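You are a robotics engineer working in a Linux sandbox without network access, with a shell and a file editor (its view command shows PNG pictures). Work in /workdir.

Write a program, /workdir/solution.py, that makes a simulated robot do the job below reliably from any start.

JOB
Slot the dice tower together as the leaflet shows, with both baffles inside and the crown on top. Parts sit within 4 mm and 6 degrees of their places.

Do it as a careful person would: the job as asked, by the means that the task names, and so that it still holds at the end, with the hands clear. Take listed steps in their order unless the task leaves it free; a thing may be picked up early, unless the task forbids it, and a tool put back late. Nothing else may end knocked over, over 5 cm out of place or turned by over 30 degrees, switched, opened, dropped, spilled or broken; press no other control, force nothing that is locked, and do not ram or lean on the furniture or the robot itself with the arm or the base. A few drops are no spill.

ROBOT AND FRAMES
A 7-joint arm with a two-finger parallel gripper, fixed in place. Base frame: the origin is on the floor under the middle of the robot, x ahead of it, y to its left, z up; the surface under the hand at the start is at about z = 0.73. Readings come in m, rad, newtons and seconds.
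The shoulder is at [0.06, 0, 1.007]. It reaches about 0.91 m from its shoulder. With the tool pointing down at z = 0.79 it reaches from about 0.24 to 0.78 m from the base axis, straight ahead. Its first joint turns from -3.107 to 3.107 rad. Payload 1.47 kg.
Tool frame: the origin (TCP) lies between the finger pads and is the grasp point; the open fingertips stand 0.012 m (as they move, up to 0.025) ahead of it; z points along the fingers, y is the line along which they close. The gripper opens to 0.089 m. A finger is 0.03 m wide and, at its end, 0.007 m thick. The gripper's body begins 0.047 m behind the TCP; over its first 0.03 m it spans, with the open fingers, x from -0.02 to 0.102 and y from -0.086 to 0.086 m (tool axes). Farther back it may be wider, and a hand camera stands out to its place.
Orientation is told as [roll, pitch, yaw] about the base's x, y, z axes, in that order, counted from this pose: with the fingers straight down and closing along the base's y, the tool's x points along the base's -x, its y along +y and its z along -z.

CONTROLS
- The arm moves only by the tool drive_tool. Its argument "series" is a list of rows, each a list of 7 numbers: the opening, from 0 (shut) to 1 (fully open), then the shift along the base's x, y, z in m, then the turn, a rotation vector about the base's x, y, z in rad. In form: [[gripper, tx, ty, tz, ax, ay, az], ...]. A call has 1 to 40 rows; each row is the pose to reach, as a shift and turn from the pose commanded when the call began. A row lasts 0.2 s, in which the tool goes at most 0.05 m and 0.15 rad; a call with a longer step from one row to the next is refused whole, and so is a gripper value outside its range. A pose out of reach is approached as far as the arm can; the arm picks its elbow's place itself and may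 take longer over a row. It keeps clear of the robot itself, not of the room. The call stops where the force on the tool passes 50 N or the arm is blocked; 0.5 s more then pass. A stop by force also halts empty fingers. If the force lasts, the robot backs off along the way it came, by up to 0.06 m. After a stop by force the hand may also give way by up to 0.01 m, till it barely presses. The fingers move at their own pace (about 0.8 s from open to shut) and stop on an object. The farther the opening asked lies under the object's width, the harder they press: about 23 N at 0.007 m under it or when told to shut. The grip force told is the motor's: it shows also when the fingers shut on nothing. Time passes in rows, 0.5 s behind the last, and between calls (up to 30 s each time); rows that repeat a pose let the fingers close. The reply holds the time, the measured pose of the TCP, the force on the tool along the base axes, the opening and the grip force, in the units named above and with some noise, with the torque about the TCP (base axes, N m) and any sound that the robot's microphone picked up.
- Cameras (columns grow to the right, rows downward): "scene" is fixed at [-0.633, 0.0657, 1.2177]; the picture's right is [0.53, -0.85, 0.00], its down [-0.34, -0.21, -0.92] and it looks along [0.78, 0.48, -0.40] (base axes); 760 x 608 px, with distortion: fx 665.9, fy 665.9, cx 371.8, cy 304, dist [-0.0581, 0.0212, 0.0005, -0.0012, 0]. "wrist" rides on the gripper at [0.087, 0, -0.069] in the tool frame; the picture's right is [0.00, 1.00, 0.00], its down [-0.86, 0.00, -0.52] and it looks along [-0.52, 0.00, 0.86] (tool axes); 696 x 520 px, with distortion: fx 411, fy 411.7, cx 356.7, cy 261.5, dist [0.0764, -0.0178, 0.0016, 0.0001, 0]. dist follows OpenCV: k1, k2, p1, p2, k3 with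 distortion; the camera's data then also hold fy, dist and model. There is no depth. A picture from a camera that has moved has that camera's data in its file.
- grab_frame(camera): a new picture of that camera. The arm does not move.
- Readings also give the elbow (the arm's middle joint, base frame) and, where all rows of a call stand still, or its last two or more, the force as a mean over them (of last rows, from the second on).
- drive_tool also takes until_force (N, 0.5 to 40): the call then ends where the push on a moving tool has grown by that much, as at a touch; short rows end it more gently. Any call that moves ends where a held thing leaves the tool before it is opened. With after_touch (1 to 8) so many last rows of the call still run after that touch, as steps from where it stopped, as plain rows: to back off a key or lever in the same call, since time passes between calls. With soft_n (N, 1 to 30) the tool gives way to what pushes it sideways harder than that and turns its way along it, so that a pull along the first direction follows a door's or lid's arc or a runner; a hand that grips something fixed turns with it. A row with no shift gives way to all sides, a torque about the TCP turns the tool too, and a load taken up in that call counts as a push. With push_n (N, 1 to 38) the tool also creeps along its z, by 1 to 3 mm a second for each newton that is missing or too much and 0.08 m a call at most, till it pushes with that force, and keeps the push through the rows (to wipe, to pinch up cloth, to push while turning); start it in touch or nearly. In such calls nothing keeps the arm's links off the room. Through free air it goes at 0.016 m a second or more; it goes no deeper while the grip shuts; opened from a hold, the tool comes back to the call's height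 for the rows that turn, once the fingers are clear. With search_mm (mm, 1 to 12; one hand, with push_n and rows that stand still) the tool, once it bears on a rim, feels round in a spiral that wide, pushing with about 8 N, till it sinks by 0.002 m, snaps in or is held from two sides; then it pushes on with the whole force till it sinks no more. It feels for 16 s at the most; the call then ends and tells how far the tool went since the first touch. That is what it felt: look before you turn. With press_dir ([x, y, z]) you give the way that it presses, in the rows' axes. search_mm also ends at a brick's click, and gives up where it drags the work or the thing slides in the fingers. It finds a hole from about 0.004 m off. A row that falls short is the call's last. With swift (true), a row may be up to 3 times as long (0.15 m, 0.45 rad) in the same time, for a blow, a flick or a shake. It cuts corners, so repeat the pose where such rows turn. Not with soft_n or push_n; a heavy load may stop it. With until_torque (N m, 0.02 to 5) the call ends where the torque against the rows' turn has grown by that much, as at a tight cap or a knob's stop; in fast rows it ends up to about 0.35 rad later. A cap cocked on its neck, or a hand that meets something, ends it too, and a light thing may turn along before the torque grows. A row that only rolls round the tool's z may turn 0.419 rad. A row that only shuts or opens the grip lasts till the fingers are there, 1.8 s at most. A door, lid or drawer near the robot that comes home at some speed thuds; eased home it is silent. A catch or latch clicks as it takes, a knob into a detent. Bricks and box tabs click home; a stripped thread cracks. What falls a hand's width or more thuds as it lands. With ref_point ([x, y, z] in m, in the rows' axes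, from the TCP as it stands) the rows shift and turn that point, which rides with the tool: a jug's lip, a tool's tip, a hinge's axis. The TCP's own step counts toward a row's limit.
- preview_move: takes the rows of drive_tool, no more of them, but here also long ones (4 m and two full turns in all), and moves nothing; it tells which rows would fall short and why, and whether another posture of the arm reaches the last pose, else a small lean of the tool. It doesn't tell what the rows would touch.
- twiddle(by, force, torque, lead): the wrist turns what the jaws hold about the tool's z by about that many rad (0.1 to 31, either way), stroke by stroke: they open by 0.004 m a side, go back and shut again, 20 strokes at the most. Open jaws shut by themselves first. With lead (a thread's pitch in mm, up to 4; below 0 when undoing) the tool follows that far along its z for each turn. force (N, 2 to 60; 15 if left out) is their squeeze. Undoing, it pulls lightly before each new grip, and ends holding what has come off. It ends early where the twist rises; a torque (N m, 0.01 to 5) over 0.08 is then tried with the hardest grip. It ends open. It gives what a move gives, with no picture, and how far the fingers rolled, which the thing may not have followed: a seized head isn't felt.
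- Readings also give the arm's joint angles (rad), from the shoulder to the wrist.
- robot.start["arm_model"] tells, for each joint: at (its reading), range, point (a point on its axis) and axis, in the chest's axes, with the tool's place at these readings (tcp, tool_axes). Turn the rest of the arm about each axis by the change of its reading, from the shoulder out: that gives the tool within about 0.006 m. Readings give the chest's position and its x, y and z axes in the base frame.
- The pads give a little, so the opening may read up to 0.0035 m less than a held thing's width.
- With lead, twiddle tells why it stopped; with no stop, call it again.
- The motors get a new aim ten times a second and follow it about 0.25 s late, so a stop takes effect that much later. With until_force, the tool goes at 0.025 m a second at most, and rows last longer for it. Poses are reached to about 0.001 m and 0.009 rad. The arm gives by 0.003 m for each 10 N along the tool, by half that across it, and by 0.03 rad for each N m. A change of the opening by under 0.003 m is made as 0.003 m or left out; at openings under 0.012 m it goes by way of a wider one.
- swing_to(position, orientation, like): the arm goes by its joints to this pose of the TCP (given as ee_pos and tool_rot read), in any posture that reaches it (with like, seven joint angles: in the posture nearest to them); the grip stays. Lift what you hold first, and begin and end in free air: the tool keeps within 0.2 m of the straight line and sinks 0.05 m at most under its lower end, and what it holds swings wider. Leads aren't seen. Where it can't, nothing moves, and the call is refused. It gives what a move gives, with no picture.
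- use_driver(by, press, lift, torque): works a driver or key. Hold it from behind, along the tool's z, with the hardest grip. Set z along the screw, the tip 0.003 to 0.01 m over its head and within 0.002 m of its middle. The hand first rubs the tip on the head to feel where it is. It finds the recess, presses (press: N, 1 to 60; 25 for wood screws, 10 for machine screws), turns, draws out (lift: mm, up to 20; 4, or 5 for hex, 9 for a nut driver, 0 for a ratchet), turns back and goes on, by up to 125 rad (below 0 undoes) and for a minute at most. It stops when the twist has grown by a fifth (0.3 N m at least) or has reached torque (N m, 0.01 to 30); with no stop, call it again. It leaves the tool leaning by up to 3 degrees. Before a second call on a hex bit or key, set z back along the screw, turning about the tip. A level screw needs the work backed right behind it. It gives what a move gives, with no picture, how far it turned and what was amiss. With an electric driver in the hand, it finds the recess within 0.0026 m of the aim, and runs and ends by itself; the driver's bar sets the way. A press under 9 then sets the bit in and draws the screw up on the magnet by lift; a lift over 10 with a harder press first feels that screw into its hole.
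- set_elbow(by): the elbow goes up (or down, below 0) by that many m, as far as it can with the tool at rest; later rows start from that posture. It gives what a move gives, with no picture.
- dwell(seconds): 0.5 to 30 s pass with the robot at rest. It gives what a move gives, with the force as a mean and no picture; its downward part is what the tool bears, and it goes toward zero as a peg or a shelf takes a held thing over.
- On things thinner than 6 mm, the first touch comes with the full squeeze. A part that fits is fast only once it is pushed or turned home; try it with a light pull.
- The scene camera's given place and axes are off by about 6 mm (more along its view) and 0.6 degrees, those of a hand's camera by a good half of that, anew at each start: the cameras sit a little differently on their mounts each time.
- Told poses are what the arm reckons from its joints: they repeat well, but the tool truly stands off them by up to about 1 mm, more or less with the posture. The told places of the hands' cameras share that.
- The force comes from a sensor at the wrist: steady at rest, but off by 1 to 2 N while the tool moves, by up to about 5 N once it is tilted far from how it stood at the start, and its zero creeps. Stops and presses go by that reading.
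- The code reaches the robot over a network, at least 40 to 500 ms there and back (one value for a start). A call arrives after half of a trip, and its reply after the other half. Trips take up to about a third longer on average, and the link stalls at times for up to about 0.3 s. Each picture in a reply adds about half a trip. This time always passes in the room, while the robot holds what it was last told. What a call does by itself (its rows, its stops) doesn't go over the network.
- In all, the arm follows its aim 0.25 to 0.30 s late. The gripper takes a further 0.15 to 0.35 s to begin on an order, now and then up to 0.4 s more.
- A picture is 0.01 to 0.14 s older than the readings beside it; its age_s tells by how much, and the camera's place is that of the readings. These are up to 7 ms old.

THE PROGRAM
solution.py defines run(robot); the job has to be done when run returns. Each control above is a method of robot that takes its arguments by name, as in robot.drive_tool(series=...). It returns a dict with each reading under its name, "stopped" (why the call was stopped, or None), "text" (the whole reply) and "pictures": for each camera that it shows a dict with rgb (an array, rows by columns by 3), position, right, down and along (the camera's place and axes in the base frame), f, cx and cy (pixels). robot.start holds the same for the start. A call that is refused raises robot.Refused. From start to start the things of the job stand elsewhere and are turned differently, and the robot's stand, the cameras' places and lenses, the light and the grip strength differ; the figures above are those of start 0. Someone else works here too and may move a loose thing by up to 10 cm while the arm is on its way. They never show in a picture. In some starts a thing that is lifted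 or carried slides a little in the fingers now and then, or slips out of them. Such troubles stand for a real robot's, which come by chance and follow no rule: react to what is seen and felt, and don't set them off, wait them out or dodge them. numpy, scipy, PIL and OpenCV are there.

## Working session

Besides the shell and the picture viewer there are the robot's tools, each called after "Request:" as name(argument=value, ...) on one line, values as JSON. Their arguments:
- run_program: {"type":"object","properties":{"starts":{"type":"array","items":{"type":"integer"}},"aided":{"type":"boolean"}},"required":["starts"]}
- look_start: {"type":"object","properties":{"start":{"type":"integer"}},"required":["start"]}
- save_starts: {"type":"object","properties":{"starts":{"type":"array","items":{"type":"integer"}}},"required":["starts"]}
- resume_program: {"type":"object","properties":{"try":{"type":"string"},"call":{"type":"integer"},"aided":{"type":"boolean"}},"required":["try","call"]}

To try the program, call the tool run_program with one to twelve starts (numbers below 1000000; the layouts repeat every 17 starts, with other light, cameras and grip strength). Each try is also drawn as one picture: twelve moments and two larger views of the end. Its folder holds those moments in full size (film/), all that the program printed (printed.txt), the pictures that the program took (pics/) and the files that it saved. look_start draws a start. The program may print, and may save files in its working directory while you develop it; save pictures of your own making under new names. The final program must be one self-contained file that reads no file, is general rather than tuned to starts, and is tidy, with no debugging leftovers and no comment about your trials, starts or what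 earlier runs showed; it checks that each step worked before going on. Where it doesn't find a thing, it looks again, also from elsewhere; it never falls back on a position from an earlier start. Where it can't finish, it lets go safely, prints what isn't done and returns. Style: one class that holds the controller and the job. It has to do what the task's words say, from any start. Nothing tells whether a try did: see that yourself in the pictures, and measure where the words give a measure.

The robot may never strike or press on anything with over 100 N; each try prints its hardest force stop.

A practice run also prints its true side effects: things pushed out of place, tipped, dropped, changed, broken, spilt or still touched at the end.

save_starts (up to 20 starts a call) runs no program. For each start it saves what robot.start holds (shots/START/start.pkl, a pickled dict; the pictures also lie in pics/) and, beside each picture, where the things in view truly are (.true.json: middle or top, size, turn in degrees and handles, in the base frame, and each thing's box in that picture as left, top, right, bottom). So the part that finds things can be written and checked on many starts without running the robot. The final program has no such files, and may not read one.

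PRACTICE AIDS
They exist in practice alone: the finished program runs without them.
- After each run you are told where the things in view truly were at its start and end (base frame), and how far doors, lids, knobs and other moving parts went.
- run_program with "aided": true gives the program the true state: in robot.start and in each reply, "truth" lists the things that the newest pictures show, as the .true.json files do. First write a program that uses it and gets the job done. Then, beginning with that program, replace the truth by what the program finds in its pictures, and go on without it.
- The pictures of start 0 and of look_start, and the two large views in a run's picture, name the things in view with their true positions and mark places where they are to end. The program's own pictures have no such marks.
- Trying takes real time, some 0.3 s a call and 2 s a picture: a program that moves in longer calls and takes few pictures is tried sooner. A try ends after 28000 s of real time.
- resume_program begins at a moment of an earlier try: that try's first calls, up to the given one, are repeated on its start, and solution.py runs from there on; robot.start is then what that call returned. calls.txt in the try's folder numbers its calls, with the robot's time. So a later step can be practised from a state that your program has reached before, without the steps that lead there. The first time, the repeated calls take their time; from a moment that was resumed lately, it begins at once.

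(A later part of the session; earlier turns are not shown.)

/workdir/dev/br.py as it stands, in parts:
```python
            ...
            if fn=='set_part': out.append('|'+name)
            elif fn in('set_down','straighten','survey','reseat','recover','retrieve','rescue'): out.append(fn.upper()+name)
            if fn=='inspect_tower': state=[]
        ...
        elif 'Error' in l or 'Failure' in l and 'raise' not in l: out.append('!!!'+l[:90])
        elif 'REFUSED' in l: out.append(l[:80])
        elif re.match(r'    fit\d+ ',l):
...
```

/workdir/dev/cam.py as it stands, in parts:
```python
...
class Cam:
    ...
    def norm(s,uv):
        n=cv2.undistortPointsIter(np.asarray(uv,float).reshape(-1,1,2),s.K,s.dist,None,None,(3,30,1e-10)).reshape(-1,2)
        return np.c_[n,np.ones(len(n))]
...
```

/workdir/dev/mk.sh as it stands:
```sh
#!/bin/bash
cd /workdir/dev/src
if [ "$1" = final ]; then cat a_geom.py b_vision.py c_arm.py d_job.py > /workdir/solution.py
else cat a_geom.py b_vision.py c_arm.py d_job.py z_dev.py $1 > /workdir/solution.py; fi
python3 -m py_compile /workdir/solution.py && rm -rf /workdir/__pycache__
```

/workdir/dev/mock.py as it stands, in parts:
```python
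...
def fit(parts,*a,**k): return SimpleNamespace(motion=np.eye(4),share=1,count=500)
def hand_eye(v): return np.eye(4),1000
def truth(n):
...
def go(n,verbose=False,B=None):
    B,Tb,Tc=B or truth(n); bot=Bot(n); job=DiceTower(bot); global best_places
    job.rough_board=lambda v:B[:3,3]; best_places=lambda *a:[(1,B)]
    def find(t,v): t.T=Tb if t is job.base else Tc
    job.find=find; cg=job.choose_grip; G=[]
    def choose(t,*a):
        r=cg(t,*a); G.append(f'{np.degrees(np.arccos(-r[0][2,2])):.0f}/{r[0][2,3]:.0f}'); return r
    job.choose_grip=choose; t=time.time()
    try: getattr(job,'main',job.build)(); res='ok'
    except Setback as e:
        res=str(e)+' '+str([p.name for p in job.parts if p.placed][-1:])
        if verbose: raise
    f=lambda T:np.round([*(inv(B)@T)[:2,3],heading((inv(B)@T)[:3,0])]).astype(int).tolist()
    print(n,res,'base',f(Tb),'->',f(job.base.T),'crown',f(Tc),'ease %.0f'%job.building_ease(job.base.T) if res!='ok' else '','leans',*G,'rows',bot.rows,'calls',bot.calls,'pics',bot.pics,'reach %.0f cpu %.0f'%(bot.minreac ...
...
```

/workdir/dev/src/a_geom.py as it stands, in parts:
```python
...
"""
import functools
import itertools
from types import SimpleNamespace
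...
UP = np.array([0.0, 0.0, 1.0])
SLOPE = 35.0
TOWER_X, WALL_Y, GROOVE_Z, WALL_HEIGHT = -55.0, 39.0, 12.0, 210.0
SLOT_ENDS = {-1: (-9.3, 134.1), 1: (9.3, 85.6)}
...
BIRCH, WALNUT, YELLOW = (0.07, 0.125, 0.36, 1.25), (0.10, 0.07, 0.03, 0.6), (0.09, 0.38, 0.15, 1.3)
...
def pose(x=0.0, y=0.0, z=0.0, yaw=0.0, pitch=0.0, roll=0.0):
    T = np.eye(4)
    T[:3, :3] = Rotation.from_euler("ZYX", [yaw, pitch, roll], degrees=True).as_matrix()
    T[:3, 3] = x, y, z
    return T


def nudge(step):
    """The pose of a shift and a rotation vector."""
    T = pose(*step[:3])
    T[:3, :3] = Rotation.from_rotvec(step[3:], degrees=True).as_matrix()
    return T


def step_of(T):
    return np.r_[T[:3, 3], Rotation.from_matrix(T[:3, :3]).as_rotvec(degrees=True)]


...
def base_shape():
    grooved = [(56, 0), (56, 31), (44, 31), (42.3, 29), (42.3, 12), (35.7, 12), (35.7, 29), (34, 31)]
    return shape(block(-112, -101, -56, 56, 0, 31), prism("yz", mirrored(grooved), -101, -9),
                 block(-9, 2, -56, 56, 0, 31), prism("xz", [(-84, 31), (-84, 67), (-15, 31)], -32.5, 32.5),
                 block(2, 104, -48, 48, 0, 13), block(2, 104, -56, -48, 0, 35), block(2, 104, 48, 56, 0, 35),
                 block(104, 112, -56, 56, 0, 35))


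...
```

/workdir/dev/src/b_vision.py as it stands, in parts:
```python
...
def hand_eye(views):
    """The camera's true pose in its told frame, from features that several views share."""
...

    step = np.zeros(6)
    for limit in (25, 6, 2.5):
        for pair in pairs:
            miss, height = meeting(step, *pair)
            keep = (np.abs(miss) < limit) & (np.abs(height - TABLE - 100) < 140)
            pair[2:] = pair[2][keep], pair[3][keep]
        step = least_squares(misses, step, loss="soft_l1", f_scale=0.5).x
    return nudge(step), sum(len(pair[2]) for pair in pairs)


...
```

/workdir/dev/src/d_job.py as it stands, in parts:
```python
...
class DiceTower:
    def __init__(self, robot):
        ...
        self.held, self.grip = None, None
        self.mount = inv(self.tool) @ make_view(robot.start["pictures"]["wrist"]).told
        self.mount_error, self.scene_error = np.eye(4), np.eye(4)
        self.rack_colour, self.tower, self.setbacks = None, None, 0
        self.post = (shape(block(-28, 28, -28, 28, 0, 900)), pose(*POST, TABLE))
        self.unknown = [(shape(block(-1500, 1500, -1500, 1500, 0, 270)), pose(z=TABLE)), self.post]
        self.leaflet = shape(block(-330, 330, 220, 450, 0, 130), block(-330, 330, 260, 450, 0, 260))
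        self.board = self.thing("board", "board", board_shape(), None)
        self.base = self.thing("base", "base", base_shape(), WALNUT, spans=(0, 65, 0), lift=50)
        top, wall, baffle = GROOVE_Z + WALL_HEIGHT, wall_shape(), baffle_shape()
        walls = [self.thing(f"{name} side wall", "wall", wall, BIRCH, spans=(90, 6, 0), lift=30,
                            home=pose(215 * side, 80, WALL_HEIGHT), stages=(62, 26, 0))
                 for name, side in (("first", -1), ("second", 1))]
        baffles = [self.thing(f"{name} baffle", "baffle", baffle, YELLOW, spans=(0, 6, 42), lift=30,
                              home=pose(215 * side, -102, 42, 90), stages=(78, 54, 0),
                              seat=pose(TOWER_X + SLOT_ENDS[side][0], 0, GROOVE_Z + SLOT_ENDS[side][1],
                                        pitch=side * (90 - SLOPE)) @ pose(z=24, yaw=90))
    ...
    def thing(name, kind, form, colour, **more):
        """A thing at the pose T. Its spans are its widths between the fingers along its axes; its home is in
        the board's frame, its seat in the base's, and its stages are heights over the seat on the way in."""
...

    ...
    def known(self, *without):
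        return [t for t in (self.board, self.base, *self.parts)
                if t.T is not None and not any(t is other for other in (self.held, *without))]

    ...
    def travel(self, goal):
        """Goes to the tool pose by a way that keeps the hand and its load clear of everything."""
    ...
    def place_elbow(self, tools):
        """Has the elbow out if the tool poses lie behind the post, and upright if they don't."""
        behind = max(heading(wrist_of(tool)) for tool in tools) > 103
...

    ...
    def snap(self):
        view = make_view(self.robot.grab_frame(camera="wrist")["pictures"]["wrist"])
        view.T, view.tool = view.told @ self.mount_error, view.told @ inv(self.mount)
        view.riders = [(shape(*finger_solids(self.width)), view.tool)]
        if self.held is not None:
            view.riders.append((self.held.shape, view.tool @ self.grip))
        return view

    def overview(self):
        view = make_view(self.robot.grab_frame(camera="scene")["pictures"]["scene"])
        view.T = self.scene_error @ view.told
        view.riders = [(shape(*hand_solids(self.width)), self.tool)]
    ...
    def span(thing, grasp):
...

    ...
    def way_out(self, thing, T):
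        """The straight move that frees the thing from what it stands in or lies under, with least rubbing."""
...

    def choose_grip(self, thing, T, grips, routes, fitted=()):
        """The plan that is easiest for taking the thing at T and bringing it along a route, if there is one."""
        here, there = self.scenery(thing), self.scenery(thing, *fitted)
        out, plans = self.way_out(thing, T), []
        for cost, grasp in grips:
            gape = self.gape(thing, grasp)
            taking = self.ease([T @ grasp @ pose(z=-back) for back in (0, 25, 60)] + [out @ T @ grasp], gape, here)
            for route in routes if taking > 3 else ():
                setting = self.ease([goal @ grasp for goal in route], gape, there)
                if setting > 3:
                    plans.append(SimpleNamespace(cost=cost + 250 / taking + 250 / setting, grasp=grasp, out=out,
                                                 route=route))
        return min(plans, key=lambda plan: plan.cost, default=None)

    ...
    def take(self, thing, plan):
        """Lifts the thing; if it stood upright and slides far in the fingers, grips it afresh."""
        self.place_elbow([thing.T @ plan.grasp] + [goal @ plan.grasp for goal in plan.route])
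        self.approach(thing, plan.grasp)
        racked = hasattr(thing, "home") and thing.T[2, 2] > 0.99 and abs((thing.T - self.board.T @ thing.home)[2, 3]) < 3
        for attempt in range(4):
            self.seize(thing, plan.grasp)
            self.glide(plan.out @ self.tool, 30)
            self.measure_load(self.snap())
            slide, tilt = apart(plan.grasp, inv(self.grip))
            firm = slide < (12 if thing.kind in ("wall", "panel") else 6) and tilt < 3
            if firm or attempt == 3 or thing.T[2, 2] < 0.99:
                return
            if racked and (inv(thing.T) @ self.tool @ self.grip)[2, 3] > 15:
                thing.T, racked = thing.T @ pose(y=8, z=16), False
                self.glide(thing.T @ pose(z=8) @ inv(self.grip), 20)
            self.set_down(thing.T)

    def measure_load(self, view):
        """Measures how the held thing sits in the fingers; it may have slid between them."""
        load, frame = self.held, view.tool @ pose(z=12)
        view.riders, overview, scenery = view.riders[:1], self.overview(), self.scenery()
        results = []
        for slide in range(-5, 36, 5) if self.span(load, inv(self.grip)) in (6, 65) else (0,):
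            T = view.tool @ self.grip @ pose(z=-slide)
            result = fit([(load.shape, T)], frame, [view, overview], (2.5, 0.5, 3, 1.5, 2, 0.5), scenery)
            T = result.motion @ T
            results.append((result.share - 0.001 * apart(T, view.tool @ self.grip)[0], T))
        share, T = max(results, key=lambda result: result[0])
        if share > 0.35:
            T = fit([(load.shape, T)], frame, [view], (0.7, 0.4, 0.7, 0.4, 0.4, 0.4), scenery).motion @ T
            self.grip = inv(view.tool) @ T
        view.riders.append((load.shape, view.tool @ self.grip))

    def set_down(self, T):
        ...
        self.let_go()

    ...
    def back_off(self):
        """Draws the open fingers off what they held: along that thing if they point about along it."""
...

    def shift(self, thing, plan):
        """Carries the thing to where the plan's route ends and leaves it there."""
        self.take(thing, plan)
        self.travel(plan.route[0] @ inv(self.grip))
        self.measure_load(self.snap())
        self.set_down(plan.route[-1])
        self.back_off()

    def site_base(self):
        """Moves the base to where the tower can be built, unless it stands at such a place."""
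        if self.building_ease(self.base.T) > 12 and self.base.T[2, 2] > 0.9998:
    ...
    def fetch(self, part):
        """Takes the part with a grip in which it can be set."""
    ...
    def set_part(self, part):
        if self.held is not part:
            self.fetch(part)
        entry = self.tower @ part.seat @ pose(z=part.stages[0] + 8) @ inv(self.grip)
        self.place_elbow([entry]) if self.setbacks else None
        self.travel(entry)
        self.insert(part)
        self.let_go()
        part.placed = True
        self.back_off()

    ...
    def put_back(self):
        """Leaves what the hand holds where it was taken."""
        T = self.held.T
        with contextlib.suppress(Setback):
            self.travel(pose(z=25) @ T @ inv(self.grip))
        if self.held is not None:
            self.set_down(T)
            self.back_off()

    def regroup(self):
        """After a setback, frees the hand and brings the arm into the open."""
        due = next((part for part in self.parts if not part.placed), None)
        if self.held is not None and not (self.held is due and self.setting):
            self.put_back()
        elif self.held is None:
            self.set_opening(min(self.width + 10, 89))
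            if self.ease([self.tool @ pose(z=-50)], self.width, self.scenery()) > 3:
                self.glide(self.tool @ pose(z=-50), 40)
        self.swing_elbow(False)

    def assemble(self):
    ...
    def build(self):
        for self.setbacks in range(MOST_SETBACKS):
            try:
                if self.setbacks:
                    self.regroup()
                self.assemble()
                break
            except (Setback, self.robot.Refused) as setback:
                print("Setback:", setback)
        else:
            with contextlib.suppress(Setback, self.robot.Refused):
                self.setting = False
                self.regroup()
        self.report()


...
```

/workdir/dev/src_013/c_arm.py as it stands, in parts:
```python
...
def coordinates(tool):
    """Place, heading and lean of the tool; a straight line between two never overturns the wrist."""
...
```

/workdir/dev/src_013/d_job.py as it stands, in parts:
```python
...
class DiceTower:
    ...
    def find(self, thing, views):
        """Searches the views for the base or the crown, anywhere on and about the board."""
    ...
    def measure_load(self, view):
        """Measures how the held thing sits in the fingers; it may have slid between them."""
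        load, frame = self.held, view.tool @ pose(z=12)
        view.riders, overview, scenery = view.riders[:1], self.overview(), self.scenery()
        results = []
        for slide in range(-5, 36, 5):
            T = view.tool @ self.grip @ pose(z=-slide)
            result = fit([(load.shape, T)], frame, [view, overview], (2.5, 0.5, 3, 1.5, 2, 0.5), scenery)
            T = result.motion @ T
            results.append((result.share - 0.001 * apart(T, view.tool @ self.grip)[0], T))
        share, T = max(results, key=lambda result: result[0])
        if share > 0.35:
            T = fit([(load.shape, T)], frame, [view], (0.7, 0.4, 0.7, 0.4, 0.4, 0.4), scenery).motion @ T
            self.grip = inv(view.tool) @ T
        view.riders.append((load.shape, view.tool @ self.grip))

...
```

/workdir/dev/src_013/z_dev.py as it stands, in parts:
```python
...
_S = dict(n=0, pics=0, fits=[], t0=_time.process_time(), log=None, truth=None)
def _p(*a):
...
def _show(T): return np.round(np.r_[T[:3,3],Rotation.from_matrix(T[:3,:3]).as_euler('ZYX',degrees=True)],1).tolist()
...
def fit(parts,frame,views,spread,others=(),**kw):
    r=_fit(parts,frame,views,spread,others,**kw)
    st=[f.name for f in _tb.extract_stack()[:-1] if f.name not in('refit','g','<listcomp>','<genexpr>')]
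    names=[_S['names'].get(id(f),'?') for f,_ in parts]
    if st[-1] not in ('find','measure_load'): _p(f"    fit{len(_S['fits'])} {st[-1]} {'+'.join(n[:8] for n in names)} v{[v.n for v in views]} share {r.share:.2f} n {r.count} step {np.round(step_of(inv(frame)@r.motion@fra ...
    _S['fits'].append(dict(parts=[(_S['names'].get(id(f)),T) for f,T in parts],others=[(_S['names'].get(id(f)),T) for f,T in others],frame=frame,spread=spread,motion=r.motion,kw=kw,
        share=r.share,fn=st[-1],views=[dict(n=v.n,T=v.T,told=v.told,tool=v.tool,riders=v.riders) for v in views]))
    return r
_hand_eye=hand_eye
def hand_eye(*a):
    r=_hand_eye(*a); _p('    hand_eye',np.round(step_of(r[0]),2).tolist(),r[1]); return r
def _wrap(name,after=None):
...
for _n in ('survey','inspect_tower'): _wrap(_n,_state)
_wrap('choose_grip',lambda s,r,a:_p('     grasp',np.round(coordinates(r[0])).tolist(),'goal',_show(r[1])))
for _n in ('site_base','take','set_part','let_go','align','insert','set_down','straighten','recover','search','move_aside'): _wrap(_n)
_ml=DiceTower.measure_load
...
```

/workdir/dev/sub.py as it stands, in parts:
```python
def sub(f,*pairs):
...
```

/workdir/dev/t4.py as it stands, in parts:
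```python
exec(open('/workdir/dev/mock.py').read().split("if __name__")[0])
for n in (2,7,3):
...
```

```bash
cd /workdir/dev; python3 - <<'EOF'
from sub import sub
sub('a_geom.py',('import functools\n','import contextlib\nimport functools\n'),('SLOPE = 35.0\n','MOST_SETBACKS = 10\nSLOPE = 35.0\n'))
sub('b_vision.py',('    return nudge(step), sum(len(pair[2]) for pair in pairs)','    return nudge(step)'))
sub('d_job.py',
('''        return [t for t in (self.board, self.base, *self.parts)
                if t.T is not None and not any(t is other for other in (self.held, *without))]''',
'''        return [t for t in (self.board, self.base, *self.parts) if t.T is not None and t not in (self.held, *without)]'''),
('''racked = hasattr(thing, "home") and thing.T[2, 2] > 0.99 and abs((thing.T - self.board.T @ thing.home)[2, 3]) < 3''',
'''racked = thing in self.plates and abs((thing.T - self.board.T @ thing.home)[2, 3]) < 3'''),
('''range(-5, 36, 5) if self.span(load, inv(self.grip)) in (6, 65) else (0,):''','range(-5, 36, 5):'),
('''        self.travel(plan.route[0] @ inv(self.grip))
        self.measure_load(self.snap())
''','''        try:
            self.travel(plan.route[0] @ inv(self.grip))
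        except Setback:
            self.put_back()
            raise
        self.measure_load(self.snap())
'''),
('''        if self.held is not part:
            self.fetch(part)
        entry = self.tower @ part.seat @ pose(z=part.stages[0] + 8) @ inv(self.grip)
        self.place_elbow([entry]) if self.setbacks else None
        self.travel(entry)
''','''        if self.held is part:
            self.place_elbow([self.tower @ part.seat @ pose(z=part.stages[0]) @ inv(self.grip)])
        else:
            self.fetch(part)
        self.travel(self.tower @ part.seat @ pose(z=part.stages[0] + 8) @ inv(self.grip))
'''),
('''        T = self.held.T
        with contextlib.suppress(Setback):
            self.travel(pose(z=25) @ T @ inv(self.grip))
        if self.held is not None:
            self.set_down(T)
            self.back_off()
''','''        if self.held is not None:
            with contextlib.suppress(Setback):
                self.travel(pose(z=25) @ self.held.T @ inv(self.grip))
        if self.held is not None:
            self.set_down(self.held.T)
            self.back_off()
'''),
('''        due = next((part for part in self.parts if not part.placed), None)
        if self.held is not None and not (self.held is due and self.setting):
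            self.put_back()
        elif self.held is None:
''','''        if self.held is not next((part for part in self.parts if not part.placed), None):
            self.put_back()
        if self.held is None:
'''),
('''                self.setting = False
''','''                self.put_back()
'''),
('''    def choose_grip(self, thing, T, grips, routes, fitted=()):''','''    def choose_grip(self, thing, T, grips, routes, fitted=()):'''),
('''        out, plans = self.way_out(thing, T), []
''','''        out, plans = np.eye(4) if thing.placed else self.way_out(thing, T), []
'''),
('self.base = self.thing("base", "base", base_shape(), WALNUT, spans=(0, 65, 0), lift=50)','self.base = self.thing("base", "base", base_shape(), WALNUT, spans=(0, 65, 0), lift=50)'),
)
sub('z_dev.py',
("r=_hand_eye(*a); _p('    hand_eye',np.round(step_of(r[0]),2).tolist(),r[1]); return r","r=_hand_eye(*a); _p('    hand_eye',np.round(step_of(r),2).tolist()); return r"),
("_wrap('choose_grip',lambda s,r,a:_p('     grasp',np.round(coordinates(r[0])).tolist(),'goal',_show(r[1])))\n",
"""_tk=DiceTower.take
def _t(s,thing,plan):
    _p('     plan cost %.0f grasp'%plan.cost,_show(plan.grasp),'tool',np.round(coordinates(thing.T@plan.grasp)).tolist(),'->',np.round(coordinates(plan.route[-1]@plan.grasp)).tolist(),'out',plan.out[:3,3].round().tolist()); return _tk(s,thing,plan)
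DiceTower.take=_t
_bg=DiceTower.best_guess
def _b(s,thing,guesses,views,*a):
    k=len(_S['fits']); r=_bg(s,thing,guesses,views,*a)
    _p(f'     guess {thing.name} fit{k}..',' '.join('%.0f'%(100*f['share']) for f in _S['fits'][k+1::2]),'->',_show(thing.T) if r else None); return r
DiceTower.best_guess=_b
"""),
("('find','measure_load')","('best_guess','measure_load')"),
("'recover','search','move_aside')","'regroup','search','retrieve','examine','put_back','drag')"),
)
sub('../br.py',("'reseat','recover','retrieve','rescue'","'search','retrieve','put_back','drag'"),("elif 'REFUSED' in l","elif l.startswith('DROP'): out.append(l)\n        elif 'REFUSED' in l"))
EOF
./mk.sh; python3 - <<'EOF'
s=open('/workdir/dev/mock.py').read()
s=s.replace("def hand_eye(v): return np.eye(4),1000","def hand_eye(v): return np.eye(4)")
s=s.replace("job.rough_board=lambda v:B[:3,3]","job.rough_board=lambda:B[:3,3]")
s=s.replace("""    def find(t,v): t.T=Tb if t is job.base else Tc
    job.find=find; cg=job.choose_grip; G=[]
    def choose(t,*a):
        r=cg(t,*a); G.append(f'{np.degrees(np.arccos(-r[0][2,2])):.0f}/{r[0][2,3]:.0f}'); return r
    job.choose_grip=choose; t=time.time()
    try: getattr(job,'main',job.build)(); res='ok'""","""    def find(t,v):
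        if t.kind in('base','crown'): t.T=Tb if t is job.base else Tc
        return True
    job.locate=find; cg=job.take; G=[]
    def choose(t,p):
        G.append(f'{np.degrees(np.arccos(-p.grasp[2,2])):.0f}/{p.grasp[2,3]:.0f}/{norm(p.out[:3,3]):.0f}'); cg(t,p)
    job.take=choose; t=time.time()
    try: job.assemble(); res='ok'""")
open('/workdir/dev/mock.py','w').write(s)
EOF
cat mk2.sh; time python3 mock.py 3
```

```text
#!/bin/bash
cd /workdir/dev; export OMP_NUM_THREADS=1 OPENBLAS_NUM_THREADS=1
(python3 mock.py 0 1 2 3 4 5 6 7 8 > /tmp/m1 2>&1 & python3 mock.py 9 10 11 12 13 14 15 16 > /tmp/m2 2>&1; wait); cat /tmp/m1 /tmp/m2
3 ok base [0, 55, 0] -> [0, 55, 166] crown [-15, -140, 9]  leans 0/52/50 0/-24/30 0/-16/30 0/3/30 0/3/30 0/-24/30 0/-24/30 0/35/45 rows 2294 calls 170 pics 57 reach 43 cpu 48
real	0m48.566s
user	0m48.324s
sys	0m0.178s
```

```bash
cd /workdir/dev; ./mk.sh; (./mk2.sh > /tmp/mock.out 2>&1 &)
```

```text
(no output)
```

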